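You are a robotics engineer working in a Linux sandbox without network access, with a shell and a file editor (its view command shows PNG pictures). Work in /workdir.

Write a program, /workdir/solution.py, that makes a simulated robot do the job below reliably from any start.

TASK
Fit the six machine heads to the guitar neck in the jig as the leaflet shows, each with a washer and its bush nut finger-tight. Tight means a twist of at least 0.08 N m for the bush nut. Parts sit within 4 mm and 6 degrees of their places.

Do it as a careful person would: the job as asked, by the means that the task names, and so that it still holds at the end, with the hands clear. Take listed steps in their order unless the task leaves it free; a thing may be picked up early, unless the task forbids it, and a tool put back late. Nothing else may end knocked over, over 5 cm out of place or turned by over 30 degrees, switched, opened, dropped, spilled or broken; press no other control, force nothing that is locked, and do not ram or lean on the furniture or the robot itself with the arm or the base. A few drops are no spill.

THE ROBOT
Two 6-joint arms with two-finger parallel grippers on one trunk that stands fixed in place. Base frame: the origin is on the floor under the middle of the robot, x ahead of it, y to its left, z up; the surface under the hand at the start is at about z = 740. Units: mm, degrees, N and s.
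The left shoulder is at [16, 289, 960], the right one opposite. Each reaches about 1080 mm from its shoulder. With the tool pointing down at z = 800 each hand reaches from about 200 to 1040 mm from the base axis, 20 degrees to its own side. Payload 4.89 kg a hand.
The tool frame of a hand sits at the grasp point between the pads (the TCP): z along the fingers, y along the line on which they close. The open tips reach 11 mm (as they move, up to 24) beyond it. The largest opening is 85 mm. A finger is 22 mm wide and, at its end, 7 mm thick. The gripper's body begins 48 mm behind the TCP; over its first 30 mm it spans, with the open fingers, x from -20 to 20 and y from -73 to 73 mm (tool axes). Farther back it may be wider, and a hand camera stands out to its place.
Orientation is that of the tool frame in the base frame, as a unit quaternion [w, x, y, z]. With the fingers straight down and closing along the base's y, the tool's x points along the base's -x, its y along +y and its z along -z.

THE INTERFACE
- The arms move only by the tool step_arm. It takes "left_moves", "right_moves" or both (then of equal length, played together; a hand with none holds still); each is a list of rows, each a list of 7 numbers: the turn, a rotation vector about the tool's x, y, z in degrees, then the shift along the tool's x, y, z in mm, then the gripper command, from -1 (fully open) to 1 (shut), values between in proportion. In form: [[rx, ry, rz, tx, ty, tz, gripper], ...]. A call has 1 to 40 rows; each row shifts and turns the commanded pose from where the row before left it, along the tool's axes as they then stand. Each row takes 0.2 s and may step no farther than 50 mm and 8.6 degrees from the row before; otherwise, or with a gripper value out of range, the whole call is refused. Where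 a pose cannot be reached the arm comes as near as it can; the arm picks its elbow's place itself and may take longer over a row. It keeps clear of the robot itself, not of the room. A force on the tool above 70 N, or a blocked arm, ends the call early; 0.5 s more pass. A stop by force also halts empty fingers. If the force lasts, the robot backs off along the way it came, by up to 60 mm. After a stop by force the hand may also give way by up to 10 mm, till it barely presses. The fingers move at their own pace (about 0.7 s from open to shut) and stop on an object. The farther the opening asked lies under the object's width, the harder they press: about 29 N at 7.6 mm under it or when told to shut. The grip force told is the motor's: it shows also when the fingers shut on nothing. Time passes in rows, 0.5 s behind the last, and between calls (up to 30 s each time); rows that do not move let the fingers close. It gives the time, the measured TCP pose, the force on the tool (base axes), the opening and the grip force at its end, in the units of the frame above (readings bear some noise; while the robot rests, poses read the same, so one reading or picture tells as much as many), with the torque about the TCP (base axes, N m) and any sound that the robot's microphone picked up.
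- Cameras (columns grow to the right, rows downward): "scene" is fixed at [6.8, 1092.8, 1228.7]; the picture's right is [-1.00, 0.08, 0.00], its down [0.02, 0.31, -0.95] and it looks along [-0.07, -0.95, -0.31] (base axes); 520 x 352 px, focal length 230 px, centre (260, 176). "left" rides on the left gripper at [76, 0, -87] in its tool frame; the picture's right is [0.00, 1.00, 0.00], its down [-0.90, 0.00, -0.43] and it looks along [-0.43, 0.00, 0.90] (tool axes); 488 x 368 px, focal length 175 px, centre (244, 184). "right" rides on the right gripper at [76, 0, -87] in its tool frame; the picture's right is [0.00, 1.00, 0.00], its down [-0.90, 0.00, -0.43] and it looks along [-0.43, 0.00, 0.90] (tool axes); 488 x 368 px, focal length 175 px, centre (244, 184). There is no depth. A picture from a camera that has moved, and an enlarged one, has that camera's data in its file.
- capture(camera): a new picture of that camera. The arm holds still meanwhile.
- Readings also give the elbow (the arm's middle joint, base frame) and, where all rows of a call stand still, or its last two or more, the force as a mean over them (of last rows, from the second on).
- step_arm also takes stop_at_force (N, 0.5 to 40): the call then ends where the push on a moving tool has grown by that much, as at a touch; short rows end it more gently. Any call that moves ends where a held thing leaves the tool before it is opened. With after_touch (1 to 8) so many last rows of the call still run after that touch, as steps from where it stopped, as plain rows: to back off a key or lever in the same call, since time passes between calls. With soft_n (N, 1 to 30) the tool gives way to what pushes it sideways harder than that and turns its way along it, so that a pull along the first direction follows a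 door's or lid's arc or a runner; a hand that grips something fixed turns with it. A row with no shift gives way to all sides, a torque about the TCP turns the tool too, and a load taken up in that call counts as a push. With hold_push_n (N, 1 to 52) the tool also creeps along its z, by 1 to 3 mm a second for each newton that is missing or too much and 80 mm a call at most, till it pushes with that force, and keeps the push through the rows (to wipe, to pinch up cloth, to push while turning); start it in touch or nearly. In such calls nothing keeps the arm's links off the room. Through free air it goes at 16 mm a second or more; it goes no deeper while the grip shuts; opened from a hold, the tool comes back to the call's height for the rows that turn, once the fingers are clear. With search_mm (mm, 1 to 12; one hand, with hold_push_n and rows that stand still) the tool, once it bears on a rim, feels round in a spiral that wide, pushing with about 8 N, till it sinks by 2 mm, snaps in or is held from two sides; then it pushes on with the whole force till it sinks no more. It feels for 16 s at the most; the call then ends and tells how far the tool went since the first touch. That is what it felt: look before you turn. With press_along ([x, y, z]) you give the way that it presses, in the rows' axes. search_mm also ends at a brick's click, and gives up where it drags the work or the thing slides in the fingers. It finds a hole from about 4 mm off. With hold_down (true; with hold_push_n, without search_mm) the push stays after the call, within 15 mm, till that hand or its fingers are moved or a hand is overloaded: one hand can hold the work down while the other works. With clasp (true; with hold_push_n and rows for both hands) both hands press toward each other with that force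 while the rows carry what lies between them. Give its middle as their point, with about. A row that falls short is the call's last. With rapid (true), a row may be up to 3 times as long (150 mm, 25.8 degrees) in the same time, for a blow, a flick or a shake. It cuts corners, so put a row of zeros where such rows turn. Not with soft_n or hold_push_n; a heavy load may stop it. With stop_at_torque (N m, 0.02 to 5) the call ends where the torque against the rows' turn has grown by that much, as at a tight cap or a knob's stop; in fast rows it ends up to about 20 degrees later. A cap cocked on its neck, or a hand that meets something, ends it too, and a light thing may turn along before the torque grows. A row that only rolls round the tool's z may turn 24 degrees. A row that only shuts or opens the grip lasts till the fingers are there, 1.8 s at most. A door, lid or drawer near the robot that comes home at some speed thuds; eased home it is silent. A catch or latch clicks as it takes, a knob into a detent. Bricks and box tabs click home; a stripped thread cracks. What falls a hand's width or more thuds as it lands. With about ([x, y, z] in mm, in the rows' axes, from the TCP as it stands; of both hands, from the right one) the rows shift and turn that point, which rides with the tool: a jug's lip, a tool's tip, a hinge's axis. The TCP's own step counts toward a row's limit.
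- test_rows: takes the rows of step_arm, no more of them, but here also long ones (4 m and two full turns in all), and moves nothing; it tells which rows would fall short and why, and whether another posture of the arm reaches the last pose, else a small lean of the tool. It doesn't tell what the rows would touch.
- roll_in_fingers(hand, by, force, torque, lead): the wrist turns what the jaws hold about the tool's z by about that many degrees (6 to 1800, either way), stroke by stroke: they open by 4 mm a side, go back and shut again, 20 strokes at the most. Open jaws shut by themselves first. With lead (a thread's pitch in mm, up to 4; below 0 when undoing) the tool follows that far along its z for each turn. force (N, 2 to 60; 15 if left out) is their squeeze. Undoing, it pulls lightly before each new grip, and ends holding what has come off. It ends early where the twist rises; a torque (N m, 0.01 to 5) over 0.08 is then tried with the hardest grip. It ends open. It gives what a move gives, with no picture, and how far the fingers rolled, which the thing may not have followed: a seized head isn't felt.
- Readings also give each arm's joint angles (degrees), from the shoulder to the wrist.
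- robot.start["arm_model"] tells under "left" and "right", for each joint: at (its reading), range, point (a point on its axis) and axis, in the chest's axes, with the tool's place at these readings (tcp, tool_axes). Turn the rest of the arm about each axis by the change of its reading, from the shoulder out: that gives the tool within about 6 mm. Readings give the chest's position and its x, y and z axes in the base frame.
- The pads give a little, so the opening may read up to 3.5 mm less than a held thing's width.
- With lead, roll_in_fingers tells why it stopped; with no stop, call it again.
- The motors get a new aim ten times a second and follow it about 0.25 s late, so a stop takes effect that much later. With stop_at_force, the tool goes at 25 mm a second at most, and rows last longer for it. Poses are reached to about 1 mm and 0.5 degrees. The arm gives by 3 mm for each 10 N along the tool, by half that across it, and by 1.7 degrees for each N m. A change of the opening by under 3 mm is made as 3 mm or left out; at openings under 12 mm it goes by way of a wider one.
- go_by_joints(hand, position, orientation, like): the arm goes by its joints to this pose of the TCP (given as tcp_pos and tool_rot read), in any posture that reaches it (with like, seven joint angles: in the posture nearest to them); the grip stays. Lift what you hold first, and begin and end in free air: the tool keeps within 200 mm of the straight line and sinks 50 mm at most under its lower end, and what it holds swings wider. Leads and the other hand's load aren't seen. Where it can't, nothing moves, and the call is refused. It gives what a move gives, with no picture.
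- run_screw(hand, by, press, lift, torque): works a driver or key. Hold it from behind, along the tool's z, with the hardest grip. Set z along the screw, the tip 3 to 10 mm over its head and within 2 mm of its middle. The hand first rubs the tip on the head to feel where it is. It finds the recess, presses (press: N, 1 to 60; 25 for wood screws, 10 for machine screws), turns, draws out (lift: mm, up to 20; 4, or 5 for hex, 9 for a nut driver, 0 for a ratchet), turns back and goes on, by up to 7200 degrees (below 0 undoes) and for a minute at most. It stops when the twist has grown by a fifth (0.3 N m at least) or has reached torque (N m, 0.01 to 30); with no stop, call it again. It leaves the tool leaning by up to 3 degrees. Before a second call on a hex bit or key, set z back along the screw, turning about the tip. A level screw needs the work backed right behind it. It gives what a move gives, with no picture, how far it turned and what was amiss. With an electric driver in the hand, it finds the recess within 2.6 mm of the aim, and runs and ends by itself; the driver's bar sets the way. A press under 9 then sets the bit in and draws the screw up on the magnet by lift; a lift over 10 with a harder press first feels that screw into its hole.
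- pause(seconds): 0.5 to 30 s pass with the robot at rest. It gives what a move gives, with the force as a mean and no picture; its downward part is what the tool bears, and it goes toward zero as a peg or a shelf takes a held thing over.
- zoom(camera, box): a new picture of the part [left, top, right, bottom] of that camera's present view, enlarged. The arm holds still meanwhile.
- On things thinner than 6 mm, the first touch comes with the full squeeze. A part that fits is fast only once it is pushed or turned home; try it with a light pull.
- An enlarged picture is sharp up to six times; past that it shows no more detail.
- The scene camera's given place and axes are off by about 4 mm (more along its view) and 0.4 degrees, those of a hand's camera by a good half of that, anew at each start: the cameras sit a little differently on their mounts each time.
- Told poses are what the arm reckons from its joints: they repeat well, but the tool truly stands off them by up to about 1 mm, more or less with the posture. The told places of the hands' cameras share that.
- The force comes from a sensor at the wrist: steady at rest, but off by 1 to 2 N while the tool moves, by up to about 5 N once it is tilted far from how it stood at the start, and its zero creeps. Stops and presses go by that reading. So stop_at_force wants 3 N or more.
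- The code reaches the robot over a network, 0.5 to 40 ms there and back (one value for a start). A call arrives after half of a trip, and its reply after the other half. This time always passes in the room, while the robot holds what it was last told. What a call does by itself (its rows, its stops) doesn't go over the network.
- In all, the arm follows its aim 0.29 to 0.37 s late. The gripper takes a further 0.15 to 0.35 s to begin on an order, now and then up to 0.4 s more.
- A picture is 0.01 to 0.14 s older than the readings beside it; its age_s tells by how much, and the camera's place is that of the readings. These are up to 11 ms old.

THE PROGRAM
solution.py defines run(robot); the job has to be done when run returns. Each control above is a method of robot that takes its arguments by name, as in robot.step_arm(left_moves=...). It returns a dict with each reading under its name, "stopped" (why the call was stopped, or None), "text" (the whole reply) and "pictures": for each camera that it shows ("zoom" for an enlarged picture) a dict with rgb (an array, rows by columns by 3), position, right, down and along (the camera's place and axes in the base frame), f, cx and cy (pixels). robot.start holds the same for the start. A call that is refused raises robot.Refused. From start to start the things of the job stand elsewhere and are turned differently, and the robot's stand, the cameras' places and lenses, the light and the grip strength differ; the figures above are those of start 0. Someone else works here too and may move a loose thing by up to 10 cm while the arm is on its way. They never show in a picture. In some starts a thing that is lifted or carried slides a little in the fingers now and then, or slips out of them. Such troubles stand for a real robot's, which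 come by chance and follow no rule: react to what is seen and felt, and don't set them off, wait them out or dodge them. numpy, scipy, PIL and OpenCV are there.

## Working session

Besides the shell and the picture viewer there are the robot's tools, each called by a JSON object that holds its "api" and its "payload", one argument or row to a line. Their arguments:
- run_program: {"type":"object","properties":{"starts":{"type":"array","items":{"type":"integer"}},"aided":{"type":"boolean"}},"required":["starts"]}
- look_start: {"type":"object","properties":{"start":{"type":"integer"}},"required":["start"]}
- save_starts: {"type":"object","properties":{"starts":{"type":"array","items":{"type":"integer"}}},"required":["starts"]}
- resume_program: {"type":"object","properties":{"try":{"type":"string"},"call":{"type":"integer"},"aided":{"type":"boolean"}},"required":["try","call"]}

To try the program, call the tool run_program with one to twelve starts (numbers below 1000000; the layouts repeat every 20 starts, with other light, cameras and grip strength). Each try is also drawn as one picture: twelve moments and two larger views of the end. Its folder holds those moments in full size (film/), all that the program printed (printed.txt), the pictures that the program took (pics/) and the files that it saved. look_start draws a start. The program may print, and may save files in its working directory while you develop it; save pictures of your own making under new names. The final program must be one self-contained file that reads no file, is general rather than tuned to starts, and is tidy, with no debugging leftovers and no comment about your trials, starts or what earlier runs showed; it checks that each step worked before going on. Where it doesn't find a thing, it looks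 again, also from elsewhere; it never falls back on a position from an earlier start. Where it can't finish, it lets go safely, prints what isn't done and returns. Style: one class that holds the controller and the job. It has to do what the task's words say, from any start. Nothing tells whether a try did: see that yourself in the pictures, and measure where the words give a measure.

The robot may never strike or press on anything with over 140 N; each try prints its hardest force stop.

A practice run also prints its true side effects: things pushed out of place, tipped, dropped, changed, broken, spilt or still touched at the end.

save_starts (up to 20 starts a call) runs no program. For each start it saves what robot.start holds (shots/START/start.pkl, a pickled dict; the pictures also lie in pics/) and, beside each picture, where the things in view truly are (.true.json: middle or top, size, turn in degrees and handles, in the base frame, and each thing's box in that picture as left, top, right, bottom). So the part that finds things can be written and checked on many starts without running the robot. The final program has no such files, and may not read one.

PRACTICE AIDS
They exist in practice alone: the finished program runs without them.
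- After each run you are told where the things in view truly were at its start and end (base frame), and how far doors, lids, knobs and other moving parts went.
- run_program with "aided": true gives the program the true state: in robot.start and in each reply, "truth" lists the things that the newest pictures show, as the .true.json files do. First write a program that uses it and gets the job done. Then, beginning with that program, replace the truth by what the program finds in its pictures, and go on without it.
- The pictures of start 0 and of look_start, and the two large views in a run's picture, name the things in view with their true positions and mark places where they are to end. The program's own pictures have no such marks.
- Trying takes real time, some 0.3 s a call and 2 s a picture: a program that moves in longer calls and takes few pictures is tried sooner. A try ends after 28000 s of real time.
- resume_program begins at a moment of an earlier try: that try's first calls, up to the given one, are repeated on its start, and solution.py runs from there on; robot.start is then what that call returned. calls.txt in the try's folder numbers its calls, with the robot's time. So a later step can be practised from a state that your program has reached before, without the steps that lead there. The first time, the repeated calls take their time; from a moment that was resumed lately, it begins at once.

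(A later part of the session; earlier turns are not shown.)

```bash
cd /workdir && sed -n 560,790p src/n_class.py
```

```text
        """From straight above: a post's top, and the offset of its washer or None if none lies there."""
        view = self.look_down(self.post(index), self.clear, 50)
        top, top_score = post_top(view, self.post(index), 2)
        level = np.r_[top[:2], self.jig[2] + FACE + WASHER.height]
        washer, score = best_place(view, circle(7.5), level, (2.4, 2.4, 0), 0.3)
        NOTE("inspect", index, (washer[:3] - level)[:2], score)
        return top, washer[:3] - level if score > 0.6 else None

    def sweep(self, top):
        """With the fingertips round a post and down on the face, brushes its washer to the middle."""
        spot = np.r_[top[:2], self.jig[2] + FACE + 0.7]
        self.align(np.zeros(3), spot, within=0.8)
        self.trim(np.zeros(3), spot)
        self.shift([0, 0, round(self.jig[2] + FACE - 0.5 - self.tool()[0][2])])
        self.grip(13.0)
        self.grip(20.0)

    def centre_washer(self, index, within=0.65):
        """Sweeps a washer until a nut's sleeve will pass through it. The post's top."""
        for _ in range(4):
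            top, offset = self.inspect(index)
            if offset is None:
                raise Mishap("no washer lies round the post")
            if np.linalg.norm(offset) < within:
                break
            across = np.degrees(np.arctan2(offset[1], offset[0])) + 90
            self.arm.opening = 20.0
            self.travel(np.r_[top[:2], self.jig[2] + FACE + 1], wrap(across, 180), pace=25, rest=0)
            self.sweep(top)
            within = max(within, 0.65)
        return top

    def place_washer(self, bare, tops):
        """Puts a washer over one of the bare posts. That post, or None if no washer was taken."""
        ring = self.next_ring(WASHER)
        index = bare[-1 if ring is None else 0]
        if ring is None:
            point = self.recover(WASHER, bare)
            if point is None:
                return None
            self.hook(point, tops[index])
        else:
            self.bring(WASHER, self.pick_ring(WASHER, ring), tops[index])
            self.shift([0, 0, self.jig[2] + FACE + 0.7 - self.tool()[0][2]], pace=3, stop_at_force=4)
            self.grip(20.0)
            self.sweep(tops[index])
        return index

    def fit_washers(self):
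        """The posts at the headstock's end come last, as only they can take a washer that is held by its faces."""
        self.use(self.left)
        bare, tops = [2, 5, 1, 4, 0, 3], self.survey_posts()
        for _ in range(20):
            served = self.attempt(self.place_washer, bare, tops)
            for index in bare[:] if served is None else [served]:
                if self.inspect(index)[1] is not None:
                    bare.remove(index)
                    self.astray = None
            if not bare:
                return
        raise RuntimeError(f"{len(bare)} washers are not on their posts")

    # Step 5: the bush nuts.

    def place_nut(self, index, bare):
        """Slides a nut down a post and lets it go at the start of the thread. True if one was taken."""
        top = self.centre_washer(index)
        ring = self.next_ring(NUT)
        point = self.recover(NUT, bare) if ring is None else self.pick_ring(NUT, ring)
        if point is None:
            return False
        point = self.bring(NUT, point, top)
        self.press(17, 3)
        for _ in range(2):
            if self.in_base(point)[2] > top[2] + 5:
                self.step([STILL], hold_push_n=4, search_mm=2)
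                NOTE("searched", self.in_base(point) - top)
        if self.in_base(point)[2] > top[2] + 5:
            raise Mishap("the nut does not go over its post")
        self.grip(17.0)
        return True

    def see_nut(self, index):
        """From beside a post: the place and yaw of its nut's top face, and how plainly it is seen."""
        if np.linalg.norm(self.tool()[0] - self.post(index)) > 15:
            self.arm.opening = 20.0
            self.travel(self.post(index) + [0, 0, 3], 0)
        view = self.look(self.post(index) - [0, 0, 6], 50)
        top = post_top(view, self.post(index), 2)[0]
        nut, met = best_place(view, NUT.outline, top - [0, 0, 5], (0, 0, 4), 0.3, NUT.yaws)
        NOTE("nut", index, nut[2] - self.jig[2], met)
        return nut, met

    def roll(self, angle, opening, **options):
        """Sets the opening, then turns the hand about its own axis; a positive angle screws in."""
        self.arm.opening = opening
        turned = np.linspace(0, angle, int(np.ceil(abs(angle) / 23.5)) + 1).round(1)
        return self.step([STILL] + [[0, 0, part, 0, 0, 0] for part in np.diff(turned)], **options)

    def straddle(self, nut):
        """Puts the open fingers beside a nut's flats, with the wrist wound back. The stroke that this leaves."""
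        spot = np.r_[nut[:2], self.jig[2] + FACE + 2.7]
        heading = self.heading(spot)
        wound = WRIST - (heading + WRIST - nut[3]) % 60
        self.arm.opening = 17.0
        self.move((spot, self.yaw()), pace=15, rest=0)
        self.roll(wrap(self.yaw() - heading) - wound, 17.0)
        self.align(np.zeros(3), spot)
        self.trim(np.zeros(3), spot)
        return (wound + WRIST) // 60 * 60

    def run_down(self, angle, stroke):
        """Spins the nut in by about that angle. False if it stuck before."""
        spot = self.tool()[0]; LOG = []
        while angle > 0:
            self.align(np.zeros(3), spot, within=0.9)
            part = min(stroke, np.ceil(angle / 60) * 60)
            if not self.roll(part, 8.0, stop_at_torque=0.1):
                NOTE("stuck", angle, self.yaw(), self.reading("torque"))
                self.grip(17.0)
                return False
            angle -= part; LOG.append(self.tool()[0][2] - spot[2])
            self.roll(-part if angle > 0 else min(0, stroke - part - 170), 17.0); LOG.append(self.tool()[0][2] - spot[2])
        NOTE("strokes", spot[2] - self.jig[2], np.round(LOG, 1), self.tool()[0] - spot)
        return True

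    def tighten(self):
        """True if the nut took the twist."""
        self.reply = self.robot.roll_in_fingers(hand=self.arm.name, by=720, force=15, torque=TWIST, lead=PITCH)
        self.arm.opening = 18.0
        return "torque asked" in (self.reply["stopped"] or "")

    def screw(self, index):
        """Screws a nut down onto its washer. True once it is there and tight."""
        stuck = tight = swept = False
        for _ in range(8):
            nut, met = self.see_nut(index)
            if met < 0.35:
                raise Mishap("no nut is seen on the post")
            rise = nut[2] - self.jig[2] - SEATED
            if tight and rise < 0.8:
                return True
            if (stuck or tight) and rise >= 0.8:
                self.straddle(nut)
                self.roll(120, 17.0)
                self.roll(-120, 0.0)
                self.grip(17.0)
            if (stuck or tight) and rise >= 0.8 or rise > THREAD + 0.3 and not swept:
                self.centre_washer(index, within=0.0)
                stuck, tight, swept = False, False, True
                continue
            stroke = self.straddle(nut)
            stuck = not self.run_down(rise / PITCH * 360 - 150, stroke)
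            tight = not stuck and self.tighten()
        return False

    def fit_nuts(self):
        bare = list(range(6))
        for _ in range(20):
            started = self.attempt(self.place_nut, bare[0], bare)
            for index in bare[:1] if started else bare[:]:
                if not started and self.see_nut(index)[1] < 0.55:
                    continue
                if any(self.attempt(self.screw, index) for _ in range(3)):
                    bare.remove(index)
                    self.astray = None
                elif self.see_nut(index)[1] > 0.55:
                    raise RuntimeError("a bush nut does not screw home")
            if not bare:
                return
        raise RuntimeError(f"{len(bare)} bush nuts are not on their posts")

    # A washer or nut that has slipped from the fingers.

    def sight(self, kind, spot, rise, half):
        """The washers or nuts round spot, seen from three sides, each with its score."""
        views = []
        for offset in ((0, -65, 0), (0, 65, 0), (-75, 0, 0)):
            self.hover(spot + offset, self.clear + rise, 0, 0)
            views.append(self.look(spot, 2.8 * half[1]))
        return sightings(views, LIKENESS[kind.name], spot, half, 0.3 * half[0], 0.25 + half[0] / 250)

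    def find_stray(self, kind, spots, bare):
        """A map of the ground, and the middle of a part that is on no peg or post; None if there is none."""
        self.arm.opening = OPENING
        rack = self.survey_rack()[0]
        homes = np.vstack([placed(rack, PEGS), placed(self.jig, np.delete(GRID, bare, axis=0))])

        def at_home(point):
            return np.linalg.norm(homes[:, :2] - point[:2], axis=1).min() < 4

        for spot in spots:
            seen = self.sight(kind, np.r_[spot[:2], self.bench + 20], 30, (80, 110))
            rings = [point for score, point in seen if score > 0.6 and at_home(point)]
            NOTE("sighted", [(round(float(score), 2), (point - self.jig[:3]).round(1)) for score, point in seen if not at_home(point)][:4])
            for point in [point for score, point in seen if score > 0.45 and not at_home(point)][:3]:
                for score, stray in self.sight(kind, point, 0, (20, 20))[:3]:
                    NOTE("close", score, stray - self.jig[:3])
                    if score > 0.55 and not at_home(stray):
                        self.astray = stray
                        return ground_map(self.jig, rack, [*rings, *homes[len(PEGS):]]), stray
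        return None

    def touch_down(self, spot, yaw):
        """Sets the fingertips lightly on the ground at spot."""
        self.travel(spot + [0, 0, 14], self.heading(spot) + wrap(yaw - self.heading(spot), 180), rest=0)
        self.align(np.zeros(3), spot + [0, 0, 14])
        if not self.shift([0, 0, -11], pace=3, stop_at_force=5) or not self.press(6, 3, pace=0.7):
            NOTE("touch", self.tool()[0] - spot)
            raise Mishap("the ground is not at the height expected")

    def slide(self, part, by, offset, yaw, force=10):
        """Moves a flat thing with the shut fingertips: from above, or from behind if they stand off it."""
        self.arm.opening = 0.0
        self.touch_down(part + offset, yaw)
        if np.linalg.norm(offset) < 10:
            self.step([STILL], hold_push_n=force)
            self.shift(by, pace=5, hold_push_n=force)
        else:
            ahead = by / np.linalg.norm(by)
            goal = np.r_[(part + offset + by + 2 * ahead)[:2], self.tool()[0][2] + 0.3]
            self.shift([0, 0, 1], rest=1)
            for _ in range(16):
                miss = goal - self.tool()[0]
                if abs(miss[2]) > 0.52:
                    self.shift([0, 0, round(miss[2])], rest=1)
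                elif miss @ ahead > 0.8:
                    self.shift(miss * [1, 1, 0] * min(8 / (miss @ ahead), 1 - 0.5 / (miss @ ahead)), pace=4, rest=1)
                else:
                    break
            self.trim(np.zeros(3), goal)
```

```bash
cd /workdir && cat src/a_core.py src/b_heads.py src/c_rings.py src/d_neck.py
```

```text
"""Fits six machine heads to a guitar neck in its jig, in the leaflet's order:
heads into the nests, the neck over their posts, the washers, the bush nuts.

Lengths are mm and angles degrees. A part's pose is [x, y, z, yaw, pitch, roll].
"""
from types import SimpleNamespace

import cv2
import numpy as np
from scipy import ndimage
from scipy.spatial.transform import Rotation

# The hand.
DOWN = np.diag([-1.0, 1.0, -1.0])
CAMERA_PLACE = np.array([75.7, 0.0, -86.3])
CAMERA_AXES = np.array([[0.0, -0.9028, -0.43], [1.0, 0.0, 0.0], [0.0, -0.43, 0.9028]])
TIP = 24.4                  # the nearly shut fingertips, beyond the TCP
OPENING = 85.0
STILL = [0.0] * 6
CARRY = 15.0                # a row's length with a washer or nut in the fingers
REACH = 885.0               # from an arm's upright axis, with the fingers down near the bench
WRIST = 162.0               # the wrist's turn either way

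# The jig, from the middle of its nests; the neck's holes lie on the same grid.
BENCH = 740.0
JIG_HEIGHT = 12.0
GRID = np.array([[x, y, 0.0] for x in (26.0, -26.0) for y in (43.0, 0.0, -43.0)])

# A machine head, from the foot of its post's axis.
HEAD_HEIGHT = 38.0
KEY = np.array([-29.85, 6.0, 6.5])


def turn(yaw, pitch=0.0, roll=0.0):
    return Rotation.from_euler("ZYX", [yaw, pitch, roll], degrees=True).as_matrix()


def wrap(angle, period=360.0):
    return (angle + period / 2) % period - period / 2


def placed(pose, points):
    """Points of a part, in the base frame."""
    return np.asarray(points, float) @ turn(*pose[3:6]).T + pose[:3]


def solve(residual, start, pull, scales):
    """Robust least squares; pull holds each unknown toward its starting value."""
    x = np.array(start, float)
    hold = np.asarray(pull, float) ** 2 + 1e-6
    for scale in scales:
        r = residual(x)
        slope = np.column_stack([(residual(x + 1e-3 * e) - r) / 1e-3 for e in np.eye(len(x))])
        weighted = slope.T / (1 + (r / scale) ** 2) ** 2
        x -= np.linalg.solve(weighted @ slope + np.diag(hold), weighted @ r + hold * (x - start))
    return x


# Pictures. A view has rgb, its camera's place and axes, f and the principal point.

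def remounted(view, mount):
    """The view with its camera shifted and turned by the mount's error."""
    tilt = Rotation.from_rotvec(mount[3:], degrees=True).as_matrix()
    return SimpleNamespace(**{**vars(view), "place": view.told_place + view.told_axes @ mount[:3],
                              "axes": view.told_axes @ tilt})


def project(view, points):
    q = (np.asarray(points, float) - view.place) @ view.axes
    return view.f * q[..., :2] / np.maximum(q[..., 2:], 1.0) + view.centre


def rays(view, pixels):
    q = (pixels - view.centre) / view.f
    return np.column_stack([q, np.ones(len(q))]) @ view.axes.T


def sample(view, image, points):
    """The image's values where it shows these points; NaN beyond its border."""
    uv = project(view, points).astype(np.float32)
    if uv.ndim == 2:
        return sample(view, image, np.asarray(points)[None])[0]
    return cv2.remap(image, uv[..., 0], uv[..., 1], cv2.INTER_LINEAR, borderValue=[np.nan] * 4)


def plan(view, image, middle, half, step):
    """The image as a map of the level plane through middle, and each cell's point."""
    xs, ys = (middle[i] + np.arange(-half[i], half[i], step) for i in (0, 1))
    cells = np.stack([*np.meshgrid(xs, ys, indexing="ij"), np.full((len(xs), len(ys)), middle[2])], -1)
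    return sample(view, image, cells), cells


def best_matches(image, cells, pattern, half, yaws, count=1, apart=20.0):
    """Where a map looks most like pattern(x, y), which is NaN where it doesn't matter."""
    step = cells[1, 0, 0] - cells[0, 0, 0]
    known = np.isfinite(image)
    if not known.any():
        return []
    image = np.where(known, image, np.median(image[known])).astype(np.float32)
    top, top_yaw = np.full(image.shape, -1.0), np.zeros(image.shape)
    n = np.ceil(np.array(half) / step).astype(int)
    gx, gy = np.mgrid[-n[0]:n[0] + 1, -n[1]:n[1] + 1] * step
    floor = (0.15 * image.std()) ** 2
    for yaw in yaws:
        c, s = np.cos(np.radians(yaw)), np.sin(np.radians(yaw))
        shape = pattern(c * gx + s * gy, c * gy - s * gx)
        used = np.isfinite(shape)
        shape = np.where(used, (shape - np.nanmean(shape)) / np.nanstd(shape), 0.0)
        mean, square, cross = (cv2.filter2D(a, -1, (k / used.sum()).astype(np.float32))
                               for a, k in ((image, used), (image ** 2, used), (image, shape)))
        score = cross / np.sqrt(np.maximum(square - mean ** 2, 0) + floor + 1e-12)
        top_yaw[score > top] = yaw
        top = np.maximum(top, score)
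    top[~known] = -1
    found = []
    for _ in range(count):
        at = np.unravel_index(top.argmax(), top.shape)
        found.append((top[at], np.r_[cells[at], top_yaw[at], 0.0, 0.0]))
        top[np.linalg.norm(cells - cells[at], axis=-1) < apart] = -1
    return found


# Outlines. A row is [x, y, outward x, outward y, z if that side faces the camera, z if not].

def circle(radius, heights=(0.0, 0.0), count=48, at=(0.0, 0.0), hollow=False):
    a = np.linspace(0, 2 * np.pi, count, endpoint=False)
    out = np.column_stack([np.cos(a), np.sin(a)])
    return np.column_stack([radius * out + at[:2], -out if hollow else out, np.tile(heights, (count, 1))])


def rectangle(half, heights, at=(0.0, 0.0), hollow=False, count=8):
    rows = []
    for nx, ny in ((1, 0), (-1, 0), (0, 1), (0, -1)):
        for t in np.linspace(-0.8, 0.8, count):
            sign = -1 if hollow else 1
            rows.append([at[0] + half[0] * (nx or t), at[1] + half[1] * (ny or t), sign * nx, sign * ny, *heights])
    return np.array(rows)


def rounded(half, radius, at, count=64):
    a = (np.arange(count) + 0.5) * 2 * np.pi / count
    points = np.column_stack([np.cos(a), np.sin(a)]) * half
    core = np.clip(points, radius - np.array(half), np.array(half) - radius)
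    out = (points - core) / np.linalg.norm(points - core, axis=1, keepdims=True)
    return np.column_stack([core + radius * out + at[:2], out, np.full((count, 2), at[2])])


def trace(view, image, outline, pose, reach):
    """Finds, across each outline point, where the image falls most steeply outward."""
    eye = (view.place - pose[:3]) @ turn(*pose[3:])
    facing = ((eye[:2] - outline[:, :2]) * outline[:, 2:4]).sum(1) > 0
    points = np.column_stack([outline[:, :2], np.where(facing, outline[:, 4], outline[:, 5])])
    normals = np.column_stack([outline[:, 2:4], np.zeros(len(outline))])
    step = np.linalg.norm(eye) / view.f / 2
    n = int(reach / step) + 3
    offsets = np.arange(-n, n + 1) * step
    profile = sample(view, image, placed(pose, points[:, None] + offsets[:, None] * normals[:, None]))
    fall = np.nan_to_num(-ndimage.gaussian_filter1d(profile, 1.6, axis=1, order=1, mode="nearest"))
    peak = fall[:, 1:-1].argmax(1) + 1
    before, most, after = (fall[np.arange(len(fall)), peak + i] for i in (-1, 0, 1))
    good = (most >= before) & (most >= after) & (most > max(1e-9, 0.2 * np.percentile(most, 75)))
    shift = offsets[peak] + step * 0.5 * (before - after) / np.minimum(before - 2 * most + after, -1e-12)
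    pixels = project(view, placed(pose, points + shift[:, None] * normals))
    return points[good], normals[good], pixels[good]


def gaps(view, edges, pose):
    """How far the traced edges lie outside the outline of a part at this pose."""
    points, normals, pixels = edges
    axes = turn(*pose[3:6])
    eye, way = (view.place - pose[:3]) @ axes, rays(view, pixels) @ axes
    hits = eye + way * ((points[:, 2] - eye[2]) / way[:, 2])[:, None]
    return ((hits - points) * normals).sum(1)


def fit(view, image, outline, pose, reaches, pull):
    """The pose that lays the outline on the picture's edges, and the share of it that is met."""
    first, pose = np.array(pose, float), np.array(pose, float)
    for reach in reaches:
        edges = trace(view, image, outline, pose, reach)
        if len(edges[0]) < 8:
            return first, 0.0
        pose = solve(lambda p: gaps(view, edges, p), pose, pull, (reach, reach / 2, reach / 4))
    slack = max(0.3, 0.8 * np.linalg.norm(view.place - pose[:3]) / view.f)
    return pose, np.sum(np.abs(gaps(view, edges, pose)) < slack) / len(outline)


def blueness(rgb):
    return (rgb[..., 2] - rgb[..., 0]) / (rgb[..., 2] + rgb[..., 0] + 20)


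def nests_pattern(x, y):
    x, y = np.abs(np.abs(x) - 26), np.abs(y - 43 * np.clip(np.round(y / 43), -1, 1))
    edge = np.maximum(x - 14.4, y - 16.4)
    return np.where(edge < 8, (edge < 0) & (edge > -4), np.nan)


NESTS = np.vstack([rectangle((14.4, 16.4), (1, 3), at) for at in GRID]
                  + [rectangle((10.4, 12.4), (1, 2), at, hollow=True) for at in GRID])
KEY_OUTLINE = rounded((6.75, 9.0), 5.3, KEY)
KEY_OUTLINE = KEY_OUTLINE[(KEY_OUTLINE[:, 2] < 0) | (np.abs(KEY_OUTLINE[:, 1] - KEY[1]) > 3)]
FIXED = 1e3
LEVEL = (0, 0, 0.05, 0, FIXED, FIXED)
FLAT = (0, 0, FIXED, 0, FIXED, FIXED)


def creaminess(rgb):
    red, green, blue = np.moveaxis(rgb, -1, 0)
    return (red + green - 2 * blue) / (red + green + 2 * blue + 20)


def key_pattern(x, y):
    edge = (np.abs(x / 6.7) ** 3 + np.abs(y / 9.0) ** 3) ** (1 / 3)
    return np.where(edge < 1.5, edge < 1, np.nan)


def edge_field(flat, blur=1.0):
    """Each cell's edge direction as a complex number of twice its angle; near 1 in size on a clear edge."""
    flat = np.log(np.maximum(flat, 0) + 20)
    gx, gy = (np.nan_to_num(blur * ndimage.gaussian_filter(flat, (blur, blur, 0), order)) for order in ((1, 0, 0), (0, 1, 0)))
    return ((gx + 1j * gy) ** 2).mean(-1) / ((gx ** 2 + gy ** 2).mean(-1) + 0.02 ** 2)


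def body_evidence(view, pose):
    """How plainly the picture shows the sides of a head's shaft and body."""
    step = max(0.5, 0.6 * np.linalg.norm(view.place - pose[:3]) / view.f)
    x, y = np.mgrid[-30:18:step, -20:20:step]
    along = edge_field(sample(view, view.rgb, placed(pose, np.stack([x, y, np.full_like(x, KEY[2])], -1)))).real
    shaft = [-along[(np.abs(x + 17.5) < 4.5) & (np.abs(y - side) < 1.5)].mean() for side in (3.3, 8.7)]
    sides = [-along[(np.abs(x) < 7) & (np.abs(y - side) < 2)].mean() for side in (-12, 12)]
    ends = [along[(np.abs(y + 4) < 5) & (np.abs(x - end) < 2)].mean() for end in (-10, 10)]
    return float(np.mean(shaft + shaft + sides + ends))


def heads_in(view, middle, half, count):
    """Poses of the upright machine heads on the level surface round middle."""
    level = np.r_[middle[:2], middle[2] + KEY[2]]
    step = max(0.7, (view.place[2] - level[2]) / view.f)
    rgb, cells = plan(view, cv2.GaussianBlur(view.rgb, (0, 0), 0.8), level, half, step)
    cream = creaminess(rgb)
    bright = rgb[..., 1] / np.nanmedian(rgb[..., 1])
    likeness = np.clip(cream + 0.1 * (bright - 1), 0, 0.1) * np.clip((0.24 - cream) / 0.1, 0, 1)
    found = []
    for score, key in best_matches(likeness, cells, key_pattern, (14, 14), range(0, 180, 15), count):
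        if score < 0.5:
            break
        pose, met = fit_key(view, np.r_[key[:3] - turn(key[3]) @ KEY, key[3:]], (2.5, 1.5, 1.0), FLAT)
        if met < 0.6:
            continue
        ways = [np.r_[placed(pose, KEY) - turn(yaw) @ KEY, yaw, 0, 0]
                for yaw in pose[3] + np.r_[-12:13:4, 168:193:4]]
        evidence = [body_evidence(view, way) for way in ways]
        if score + max(evidence) > 1.12 and max(evidence) > 0.28:
            found.append(ways[np.argmax(evidence)])
    return found


def fit_key(view, pose, reaches, pull):
    """Fits a head by its key, turning about the key's middle."""
    outline = KEY_OUTLINE - [*KEY[:2], 0, 0, KEY[2], KEY[2]]
    key, met = fit(view, view.rgb[..., 1], outline, np.r_[placed(pose, KEY), pose[3:]], reaches, pull)
    return np.r_[placed(key, -KEY), key[3:]], met


def best_place(view, outline, guess, half, step, yaws=(0.0,)):
    """The level pose near guess at which an outline best follows the picture's edges, and how well."""
    field = edge_field(view.rgb, max(1.0, 0.6 * step * view.f / np.linalg.norm(guess[:3] - view.place)))
    field = np.dstack([field.real, field.imag]).astype(np.float32)

    def search(place, yaw, half, step):
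        points = outline[:, [0, 1, 5]] @ turn(yaw).T
        along = np.column_stack([-outline[:, 3], outline[:, 2], np.zeros(len(outline))]) @ turn(yaw).T
        run = project(view, place + points + 0.1 * along) - project(view, place + points)
        angle = 2 * np.arctan2(run[:, 0], run[:, 1])
        wanted = -np.column_stack([np.cos(angle), np.sin(angle)])
        steps = [np.arange(-int(h / step + 0.01), int(h / step + 0.01) + 1) * step for h in half]
        places = place + np.stack(np.meshgrid(*steps), -1).reshape(-1, 3)
        score = (np.nan_to_num(sample(view, field, places[:, None] + points)) * wanted).sum(-1).mean(-1)
        return np.r_[places[score.argmax()], yaw, 0, 0], score.max()

    rough = [search(guess[:3], yaw, half, step)[0] for yaw in yaws]
    return max((search(pose[:3], pose[3], np.minimum(half, step), step / 4) for pose in rough), key=lambda fit: fit[1])


POST = np.vstack([circle(2.0, count=32), circle(3.0, (-1.0, -1.0), 32)])


def post_top(view, guess, reach):
    """The middle of a post's top near guess, and how round it looks."""
    top, met = best_place(view, POST, guess, (reach, reach, 0), 0.2)
    return top[:3], met


def hexagon(half, heights):
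    """Flats face along y."""
    side = rectangle((half, half * np.tan(np.pi / 6)), heights)[:8]
    return np.vstack([np.column_stack([side[:, :2] @ spin, side[:, 2:4] @ spin, side[:, 4:]])
                      for spin in (turn(angle)[:2, :2] for angle in range(30, 360, 60))])


# The small parts, from the middle of their top faces. bite is how far the fingertips go below those.
WASHER = SimpleNamespace(name="washer", radii=(4.35, 7.5), width=15.0, height=1.2, bite=4.2, squeeze=12.0, yaws=[0],
                         outline=np.vstack([circle(7.5, (-0.6, 0)), circle(4.35, (-0.6, 0), hollow=True)]))
NUT = SimpleNamespace(name="bush nut", radii=(3.1, 5.8), width=11.0, height=9.5, bite=4.2, squeeze=3.0,
                      yaws=range(-30, 30, 3), outline=np.vstack([hexagon(5.5, (0, 0)), circle(3.1, count=24, hollow=True)]))
PEG_HEIGHT = 17.3           # the top of a washer or nut on its peg, above the bench
FACE = 24.8                 # the seated headstock's face, above the jig
SEATED = 30.4               # a tight nut's top, above the jig
THREAD = 4.5                # its way down from the start of the thread
PITCH = 0.75
TWIST = 0.15                # N m, well over the 0.08 that counts as tight


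def rings_in(view, kind, middle, half, count):
    """The places, level with middle, that look most like a bright washer or nut, each with its score."""
    def pattern(x, y):
        radius = np.hypot(x, y)
        return np.where(radius < 10.5, (radius > kind.radii[0]) & (radius < kind.radii[1]), np.nan)

    flat, cells = plan(view, np.log(view.rgb[..., 0] + 20), middle, half, 0.6)
    return [(score, pose[:3]) for score, pose in best_matches(flat, cells, pattern, (11, 11), [0], count, 12)]


# The neck, from the middle of its holes on the headstock's face; +y is toward its tip.
BOARD = 10.8                # the fingerboard, above that face
FRETS = -89.0 - 628.0 * (1 - 0.5 ** (np.arange(23) / 12))
DOTS = [(0.0, (FRETS[n - 1] + FRETS[n]) / 2) for n in (3, 5, 7, 9, 15, 17, 19, 21)]
BALANCE = np.array([0.0, -247.0, BOARD])
HEEL = np.array([0.0, -490.0, BOARD])
HOLES = np.vstack([circle(5.2, count=24, at=at, hollow=True) for at in GRID])
FINGERBOARD = np.vstack([circle(3.2, (BOARD, BOARD), 32, at) for at in DOTS]
                        + [rectangle((17.0, 1.1), (BOARD + 0.5, BOARD + 0.5), (0, y))[16:] for y in FRETS[1:]])


def holes_pattern(x, y):
    edge = np.hypot(np.abs(x) - 26, y - 43 * np.clip(np.round(y / 43), -1, 1))
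    return np.where(edge < 10, edge > 5.2, np.nan)


def fingerboard_pattern(x, y):
    """The fingerboard round its balance point."""
    y = y + BALANCE[1]
    dots = np.min([np.hypot(x, y - at[1]) for at in DOTS], axis=0) < 3.5
    frets = np.min(np.abs(y[..., None] - FRETS), axis=-1) < 1.5
    return np.where((np.abs(x) < 17) & (np.abs(y - BALANCE[1]) < 140), 2 * dots + frets, np.nan)


def redness(rgb):
    return rgb[..., 0] - rgb[..., 1]


def fit_fingerboard(view, pose, stretch, reaches):
    """Fits the neck by the frets and dots between two stations along it."""
    outline = FINGERBOARD[(FINGERBOARD[:, 1] > stretch[0]) & (FINGERBOARD[:, 1] < stretch[1])]
    middle = np.array([0.0, np.mean(stretch), BOARD])
    local, met = fit(view, view.rgb[..., 1], outline - [0, middle[1], 0, 0, BOARD, BOARD],
                     np.r_[placed(pose, middle), pose[3:]], reaches, (0, 0, 0.02, 0, FIXED, 0.05))
    return np.r_[placed(local, -middle), local[3:]], met
```

```bash
cd /workdir && cat src/e_strays.py src/f_ground.py dev/hook.py dev/truth.py dev/d3.py dev/full.py dev/off.py dev/sheet.py
```

```text
# Washers and nuts that have fallen, and may lie or lean anyhow.

def from_above(view, middle, half, step):
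    """The view as a camera at the same place would see it that looked straight down."""
    rgb, cells = plan(view, view.rgb, middle, half, step)
    return SimpleNamespace(rgb=rgb, place=view.place, axes=np.array([[0.0, 1, 0], [1, 0, 0], [0, 0, -1]]),
                           f=(view.place[2] - middle[2]) / step, centre=(view.place - cells[0, 0])[[1, 0]] / step)


def washer_likeness(rgb, step):
    """For each cell, how well two concentric ellipses of a washer's size follow the edges round it."""
    field = edge_field(rgb)
    size, best = int(10 / step), 0
    around = np.exp(2j * np.pi * np.arange(40) / 40)
    shapes = [(scale, 1.0, 0) for scale in (0.93, 1.0, 1.07, 1.14)]
    shapes += [(1.0, ratio, way) for ratio in (0.86, 0.72, 0.58, 0.44, 0.3) for way in range(0, 180, 15)]
    for scale, ratio, way in shapes:
        spin = np.exp(1j * np.radians(way))
        out = (ratio * around.real + 1j * around.imag) * spin
        kernel = np.zeros((2 * size + 1, 2 * size + 1), complex)
        for radius in WASHER.radii:
            at = (around.real + 1j * ratio * around.imag) * spin * radius * scale / step + size * (1 + 1j)
            np.add.at(kernel, (at.real.round().astype(int), at.imag.round().astype(int)), (out / abs(out)) ** 2 / 80)
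        score = sum(cv2.filter2D(part(field).astype(np.float32), -1, part(kernel)) for part in (np.real, np.imag))
        best = np.maximum(best, score - 0.15 * (1 - ratio))
    return best


def brass(rgb):
    red, green, blue = np.moveaxis(rgb + 8, -1, 0)
    return np.log(green / blue) - 2 * np.maximum(np.log(red / green), 0.05)


def nut_likeness(rgb, step):
    """For each cell, how much of a nut-sized patch round it is brass."""
    mask = np.clip(np.nan_to_num(brass(rgb)) / 0.15, 0, 1).astype(np.float32)
    return 1.5 * cv2.GaussianBlur(mask, (0, 0), 3.5 / step)


def sightings(views, likeness, middle, half, depth, step):
    """Points round middle on which the views agree, each with its score; the likeliest first."""
    views = [from_above(view, middle, half, step) for view in views]
    maps = [likeness(view.rgb, step).astype(np.float32) for view in views]
    found = []
    for view, image in zip(views, maps):
        peaks = np.argwhere((image == ndimage.maximum_filter(image, int(8 / step))) & (image > 0.4))
        for ray in rays(view, peaks[:, ::-1]):
            line = view.place + np.outer((middle[2] + np.arange(-depth, depth, 0.25) - view.place[2]) / ray[2], ray)
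            scores = np.nan_to_num([sample(*pair, line) for pair in zip(views, maps)]).mean(0)
            found.append((scores.max(), line[scores.argmax()]))
    found.sort(key=lambda pair: -pair[0])
    return [pair for i, pair in enumerate(found) if all(np.linalg.norm((pair[1] - other)[:2]) > 6 for _, other in found[:i])]


# A nut's three ways of resting, from the ground under its head; on its side, the sleeve points along -x.
RESTS = {
    "upright": (NUT.outline + [0, 0, 0, 0, NUT.height, NUT.height], NUT.yaws),
    "upside down": (np.vstack([hexagon(5.5, (4.4, 4.4)), circle(4.0, (9.5, 9.5), 24), circle(3.1, (9.5, 9.5), 24)]), NUT.yaws),
    "on its side": (np.vstack([rectangle((2.2, 3.2), (11, 11)), rectangle((2.2, 6.35), (5.5, 5.5))[16:],
                               rectangle((2.55, 4.0), (5.5, 5.5), (-4.75, 0))[16:],
                               rectangle((2.55, 4.0), (8.5, 8.5), (-4.75, 0))[8:16]]), range(0, 360, 6))}
LIKENESS = {WASHER.name: washer_likeness, NUT.name: nut_likeness}


# The ground that a fallen part may lie on. Levels are heights above the bench.
FRONT = -195.0              # the bench's front edge, from the jig
JIG_EDGE = 64.5
NOSE = 75.0                 # the headstock's pointed end
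RACK_HALF = (30.0, 125.0)   # the peg board
RACK_HEIGHT = 8.0
PEGS = np.array([[x, y, 0.0] for x in (-17.0, 17.0) for y in range(-105, 106, 42)])


def within(pose, points):
    """The x and y of points in a part's frame."""
    return np.moveaxis((points[..., :2] - pose[:2]) @ turn(pose[3])[:2, :2], -1, 0)


def rack_in(view, middle):
    """The peg board's pose, on its top, and how well it matches."""
    def pattern(x, y):
        edge = np.maximum(np.abs(x) - RACK_HALF[0], np.abs(y) - RACK_HALF[1])
        return np.where(edge < 8, edge < 0, np.nan)

    blue = blueness(cv2.GaussianBlur(view.rgb, (0, 0), 0.6))
    flat, cells = plan(view, np.clip(blue, 0, 0.2), middle, (150, 280), 2.0)
    score, rack = best_matches(flat, cells, pattern, (100, 140), range(-30, 31, 3))[0]
    return fit(view, blue, rectangle(RACK_HALF, (0, 0), count=24), rack, (6, 4, 2), FLAT)[0], score


def ground_map(jig, rack, rings):
    """The top of whatever stands on the bench, in cells of a millimetre; rings are washers and nuts in place."""
    cells = np.moveaxis(np.mgrid[-230:150, -350:320], 0, -1) + jig[:2].round()
    (x, y), (across, along) = within(jig, cells), within(rack, cells)
    neck = np.abs(x) < np.interp(y, (-350, -78, -58, 63, NOSE), (25, 22, 39, 39, 0))
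    floor = np.select([neck & (y < -85), neck, (np.abs(x) < JIG_EDGE) & (y < 88),
                       (np.abs(across) < RACK_HALF[0]) & (np.abs(along) < RACK_HALF[1]), x > FRONT],
                      [JIG_HEIGHT + FACE + BOARD, JIG_HEIGHT + FACE, JIG_HEIGHT, RACK_HEIGHT, 0.0], -BENCH)
    beside_key = np.abs(wrap(y + KEY[1] * np.sign(x), 43))
    raised = ~neck & (np.abs(y) < 64) & (np.abs(x) < 63) & (beside_key < np.where(np.abs(x) > 48, 9, 3))
    discs = [(at, 3.2) for at in placed(jig, GRID)] + [(at, 7.2) for at in rings]
    for at, radius in discs + [(placed(rack, at), 5.5 if at[0] < 0 else 2.5) for at in PEGS]:
        raised |= np.linalg.norm(cells - at[:2], axis=-1) < radius
    return SimpleNamespace(cells=cells, floor=floor, height=floor + 12 * raised, jig=jig, rack=rack)


def lookup(ground, layer, points):
    index = np.clip(np.round(points[..., :2] - ground.cells[0, 0]).astype(int), 0, np.array(layer.shape) - 1)
    return layer[index[..., 0], index[..., 1]]


def level_under(ground, part):
    """The level that a part rests on."""
    near = lookup(ground, ground.floor, part[:2] + circle(3.0)[:, :2])
    return max(near[near < part[2] - ground.jig[2] + JIG_HEIGHT + 2.5], default=near.min())


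def under_fingers(ground, places, yaw, opening=0.0, margin=0.8):
    """The highest ground under and between the fingertips at these places."""
    half = np.array([11, opening / 2 + 7]) + margin
    points = half * np.stack(np.meshgrid(*[np.linspace(-1, 1, 11)] * 2), -1).reshape(-1, 2)
    return lookup(ground, ground.height, places[..., None, :2] + points @ turn(yaw)[:2, :2].T).max(-1)


def way(yaw):
    return turn(yaw)[:, 0]


def holds(level, yaw):
    """The shut fingers' offsets and yaws for sliding a washer toward yaw, the best first.

    They draw it from above; but on the peg board, which would come along, they push it from behind.
    """
    ahead, aside = way(yaw), way(yaw + 90)
    if level == RACK_HEIGHT:
        return [(-20.3 * ahead, yaw), (-16.5 * ahead, yaw + 90)]
    return [(offset, yaw + swing) for offset in (0 * ahead, 6 * ahead, -6 * ahead, 5 * aside, -5 * aside) for swing in (0, 90)]


def brinks(ground, level):
    """Places on a level, 5 mm short of an edge with lower ground beyond it, each with the yaw toward that edge."""
    on, lower = ground.height == level, (ground.height >= 0) & (ground.height < level - 4)
    places = ground.cells[on & (ndimage.distance_transform_edt(~lower) < 8)]
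    found = []
    for yaw in (ground.rack if level == RACK_HEIGHT else ground.jig)[3] + np.arange(0, 360, 90):
        ahead, aside = turn(yaw)[:2, :2].T
        good = np.any([under_fingers(ground, places + offset[:2], finger_yaw) == level
                       for offset, finger_yaw in holds(level, yaw)], axis=0)
        for side in (-7, 0, 7):
            for layer, distance in ((on, 4), (lower, 6), (lower, 18)):
                good &= lookup(ground, layer, places + distance * ahead + side * aside)
        found += [(*place, yaw) for place in places[good]]
    return np.array(found).reshape(-1, 3)


def clearings(ground, level):
    """The places on a level that lie farthest from anything higher, or far enough."""
    room = ndimage.distance_transform_edt(ground.height <= level) * (ndimage.distance_transform_edt(ground.height >= level) > 4)
    return ground.cells[(ground.height == level) & (room >= min(15.0, room.max()))]


def next_slide(ground, level, start, goals):
    """A straight slide that takes a part toward the nearest goal: its shift, and the fingers' offset and yaw."""
    on = ground.height == level
    room = ndimage.distance_transform_edt(ground.height <= level) - 0.5
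    inside = ndimage.distance_transform_edt(ground.height >= level)
    toll = np.where(on & (inside > 2), 2 + (np.maximum(0, 12 - room) ** 2 + np.maximum(0, 8 - inside) ** 2) / 3, 1e4)[::2, ::2]
    togo = np.full(toll.shape, 1e4)
    togo[tuple(((goals[:, :2] - ground.cells[0, 0]) // 2).astype(int).T)] = 0
    for _ in range(400):
        beside = np.minimum(cv2.erode(togo, np.uint8([[0, 1, 0], [1, 1, 1], [0, 1, 0]])) + toll,
                            cv2.erode(togo, np.ones((3, 3), np.uint8)) + 1.4 * toll)
        togo = np.minimum(togo, beside)
    togo = np.kron(togo, np.ones((2, 2)))
    lengths = np.arange(0, 80 if level == 0 else 45)
    options = []
    for yaw in (ground.rack if level == RACK_HEIGHT else ground.jig)[3] + np.arange(0, 360, 15):
        path = np.r_[start[:2], 0] + np.outer(lengths, way(yaw))
        free = lookup(ground, room, path) > min(7.5, lookup(ground, room, start) - 0.5)
        free &= lookup(ground, inside, path) > min(4.0, lookup(ground, inside, start) - 0.5)
        for rank, (offset, finger_yaw) in enumerate(holds(level, yaw)):
            good = np.logical_and.accumulate(free & (under_fingers(ground, path + offset, finger_yaw) <= level))
            costs = np.where(good & (lengths >= 3), lookup(ground, togo, path) + 0.2 * lengths + rank, np.inf)
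            options.append((costs.min(), lengths[costs.argmin()] * way(yaw), offset, finger_yaw))
    best = min(options, key=lambda option: option[0])
    return best[1:] if best[0] < 1e4 else None


def free_grasp(ground, level, part):
    """A place and yaw at which the open fingers go down to level round a part, or None."""
    for margin in (3.0, 1.8, 0.6):
        for offset in (0, 3, -3, 6, -6, 8, -8):
            yaws = [yaw for yaw in range(0, 180, 10)
                    if under_fingers(ground, part + offset * way(yaw), yaw, 18.0, margin) <= level + 1]
            if yaws:
                yaw = min(yaws, key=lambda yaw: sum(abs(wrap(yaw - other, 180)) for other in yaws))
                return part + offset * way(yaw), yaw
    return None
def lying(yaw, lean=75):
    """The axes of a hand that lies nearly level, with its wrist toward yaw and its camera on the robot's side."""
    return turn(yaw, lean) @ turn(-90 * np.sign(yaw)) @ DOWN


# The ways that such a hand's wrist points at the headstock's end and at the bench's edge: the forearm then stays high.
AT_NOSE, AT_FRONT = 75.0, -105.0


import pickle, time, sys
np.set_printoptions(precision=2, suppress=True, linewidth=200)
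_J = [None]
def NOTE(*a):
    j = _J[0]
    line = ['[%s #%s]' % ((j.reply['time'], j.calls) if j else ('', '')), *[round(float(x), 2) if isinstance(x, (float, np.floating)) else x for x in a]]
    with open('log.txt', 'a') as f: print(*line, file=f)
    if str(a[0]).isupper() and a[0] not in ('STATE', 'TEXT', 'STOP'): print(*line)

class Spy:
    def __init__(s, r, job): s._r = r; s._j = job
    def __getattr__(s, n):
        a = getattr(s._r, n)
        if n in ('start', 'Refused'): return a
        def f(**k):
            out = a(**k); s._j.calls += 1
            if out.get('stopped') and 'as much as was asked' not in out['stopped']: NOTE('STOP', n, out['stopped'])
            extra = [l for l in out['text'].split('\n') if not l.startswith(('time', 'left_', 'right_', 'chest', 'right joints', 'left joints', 'stopped'))]
            if extra and n not in ('zoom', 'capture'): NOTE('TEXT', n, ' | '.join(extra))
            return out
        return f

class Dev(MachineHeadFitter):
    def __init__(s, robot, state=None):
        s.calls = 0
        if 'right' not in robot.start.get('pictures', {}) or 'left' not in robot.start['pictures']:
            robot.start['pictures'] = {h: dict(f=175.1, rgb=np.zeros((368, 488, 3))) for h in ('left', 'right')}
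        super().__init__(Spy(robot, s)); _J[0] = s
        if state: s.__dict__.update(pickle.load(open(state, 'rb')))
    def view_of(s, picture):
        v = super().view_of(picture)
        who = sys._getframe(2).f_code.co_name
        if who == 'look_down': who = sys._getframe(3).f_code.co_name
        d = dict(vars(v)); d['rgb'] = cv2.imencode('.png', picture['rgb'])[1]; d['balance'] = s.arm.balance; d['tool'] = s.tool(); d['jig'] = s.jig
        pickle.dump(d, open('v%03d_%s.pkl' % (s.calls, who), 'wb'))
        return v
    def save(s, name):
        s.step([STILL])
        NOTE('STATE', name)
        pickle.dump({k: v for k, v in s.__dict__.items() if k not in ('robot', 'reply')}, open('state_%s.pkl' % name, 'wb'))

def TRUTH(j, at, tag=''):
    out = j.robot.capture(camera=j.arm.name)
    t = out.get('truth') or []
    if isinstance(t, dict): t = t.get('things', [])
    for x in t:
        c = np.array(x.get('centre', x.get('middle', [0, 0, 0])), float)
        if np.linalg.norm(c[:2] - at[:2]) < 17 and 'neck' not in x['name']:
            NOTE('   TRUTH', tag, x['name'], c - j.jig[:3], x.get('yaw'), x.get('size'))

def drop_on_way(j, top, share, pace=15, wide=7, over=None):
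    """Carries the held part toward top and opens the fingers at that share of the level leg."""
    over = over or j.clear
    here = j.tool()[0]
    j.move((np.r_[here[:2], over], j.yaw()), pace=pace, rest=0)
    a, b = j.tool()[0], np.r_[top[:2], over]
    n = int(np.ceil(np.linalg.norm(b - a) / pace))
    k = int(round(share * n))
    rows = j.rows_through([(a + (b - a) * i / n, j.tool()[1]) for i in range(1, min(n, k + 2) + 1)])
    g0 = 1 - 2 * j.arm.opening / OPENING
    j.arm.opening = float(j.reading('gripper_width') + wide); g1 = 1 - 2 * j.arm.opening / OPENING
    moves = [[*map(float, r), g1 if i >= k - 2 else g0] for i, r in enumerate(rows)] + [[0] * 6 + [g1]] * 2
    j.reply = j.robot.step_arm(**{j.arm.name + '_moves': moves})
    return a + (b - a) * k / n

class Dropper(Dev):
    """Lets each part that comes fresh from a peg go on the way to its post."""
    plan = []
    fresh = False
    def next_ring(s, kind):
        r = super().next_ring(kind); s.fresh = r is not None
        if r is not None and not s.plan: raise RuntimeError('plan done')
        return r
    def bring(s, kind, point, top):
        share = s.plan.pop(0) if s.fresh and s.plan else None
        if share is not None:
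            at = drop_on_way(s, top, share)
            NOTE('DROP', kind.name, at - s.jig[:3])
            raise Mishap('the held thing left the tool')
        return super().bring(kind, point, top)
    def inspect(s, i):
        r = super().inspect(i)
        if r[1] is not None and STEP == 'fit_washers': NOTE('PLACED', i)
        return r
    def screw(s, index):
        nut, met = s.see_nut(index); NOTE('PLACED', index, nut[2] - s.jig[2], met); return met > 0.4

def run(robot):
    j = Dropper(robot, STATE); j.plan = list(PLAN); j.stock = []; j.astray = None
    try: getattr(j, STEP)()
    except (RuntimeError, Mishap) as e: NOTE('ENDED', e)
    except Exception:
        import traceback; traceback.print_exc()
def run(robot):
    Dev(robot).work()
import sys,pickle,json,glob,os
sys.path.insert(0,'/workdir/tmp')
from mont import mont
for _f in sorted(glob.glob('/workdir/src/[a-m]_*.py')): exec(open(_f).read())
np.set_printoptions(precision=3,suppress=True,linewidth=200)
def mkview(p,tcp=None,mount=np.zeros(6),gain=1):
    U,_,Vt=np.linalg.svd(np.column_stack([p['right'],p['down'],p['along']])); A=U@Vt
    place=np.array(p['position'],float) if tcp is None else np.array(tcp)+A@CAMERA_AXES.T@CAMERA_PLACE
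    return remounted(SimpleNamespace(rgb=(p['rgb']*gain).astype(np.float32),f=p['f'],centre=np.array([p['cx'],p['cy']])-0.5,told_place=place,told_axes=A),mount)
def loadv(f,mount=np.zeros(6)):
    p,t=pickle.load(open(f,'rb')); return mkview(p,t[0],mount)
def draw(view,outline,pose,s=1,im=None,col=(0,0,255)):
    if im is None: im=cv2.resize(np.clip(view.rgb[...,::-1],0,255).astype(np.uint8),None,fx=s,fy=s,interpolation=cv2.INTER_CUBIC)
    eye=(view.place-pose[:3])@turn(*pose[3:]); facing=((eye[:2]-outline[:,:2])*outline[:,2:4]).sum(1)>0
    P=np.column_stack([outline[:,:2],np.where(facing,outline[:,4],outline[:,5])])
    for u in project(view,placed(pose,P)): cv2.circle(im,tuple(int(a) for a in ((u+.5)*s)),1 if s>1 else 0,col,-1)
    return im
def NOTE(*a): pass
def lv(f):
    d=pickle.load(open(f,'rb')); d['rgb']=(cv2.imdecode(d['rgb'],-1)*d['balance']).astype(np.float32); return SimpleNamespace(**d)
def u8(v,name=''):
    im=np.ascontiguousarray(np.clip(v.rgb[...,::-1],0,255).astype(np.uint8)); cv2.putText(im,name,(4,14),0,0.5,(0,255,255),1); return im
exec(open('/workdir/dev/off.py').read())
out,cols,sc=sys.argv[1],int(sys.argv[2]),float(sys.argv[3])
ims=[]
for f in sys.argv[4:]:
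    v=lv(f); v.rgb=cv2.resize(v.rgb,None,fx=sc,fy=sc,interpolation=cv2.INTER_AREA); ims.append(u8(v,f.split('/')[-2][:3]+' '+os.path.basename(f)[:-4]))
cv2.imwrite(out,mont(ims,cols))
```

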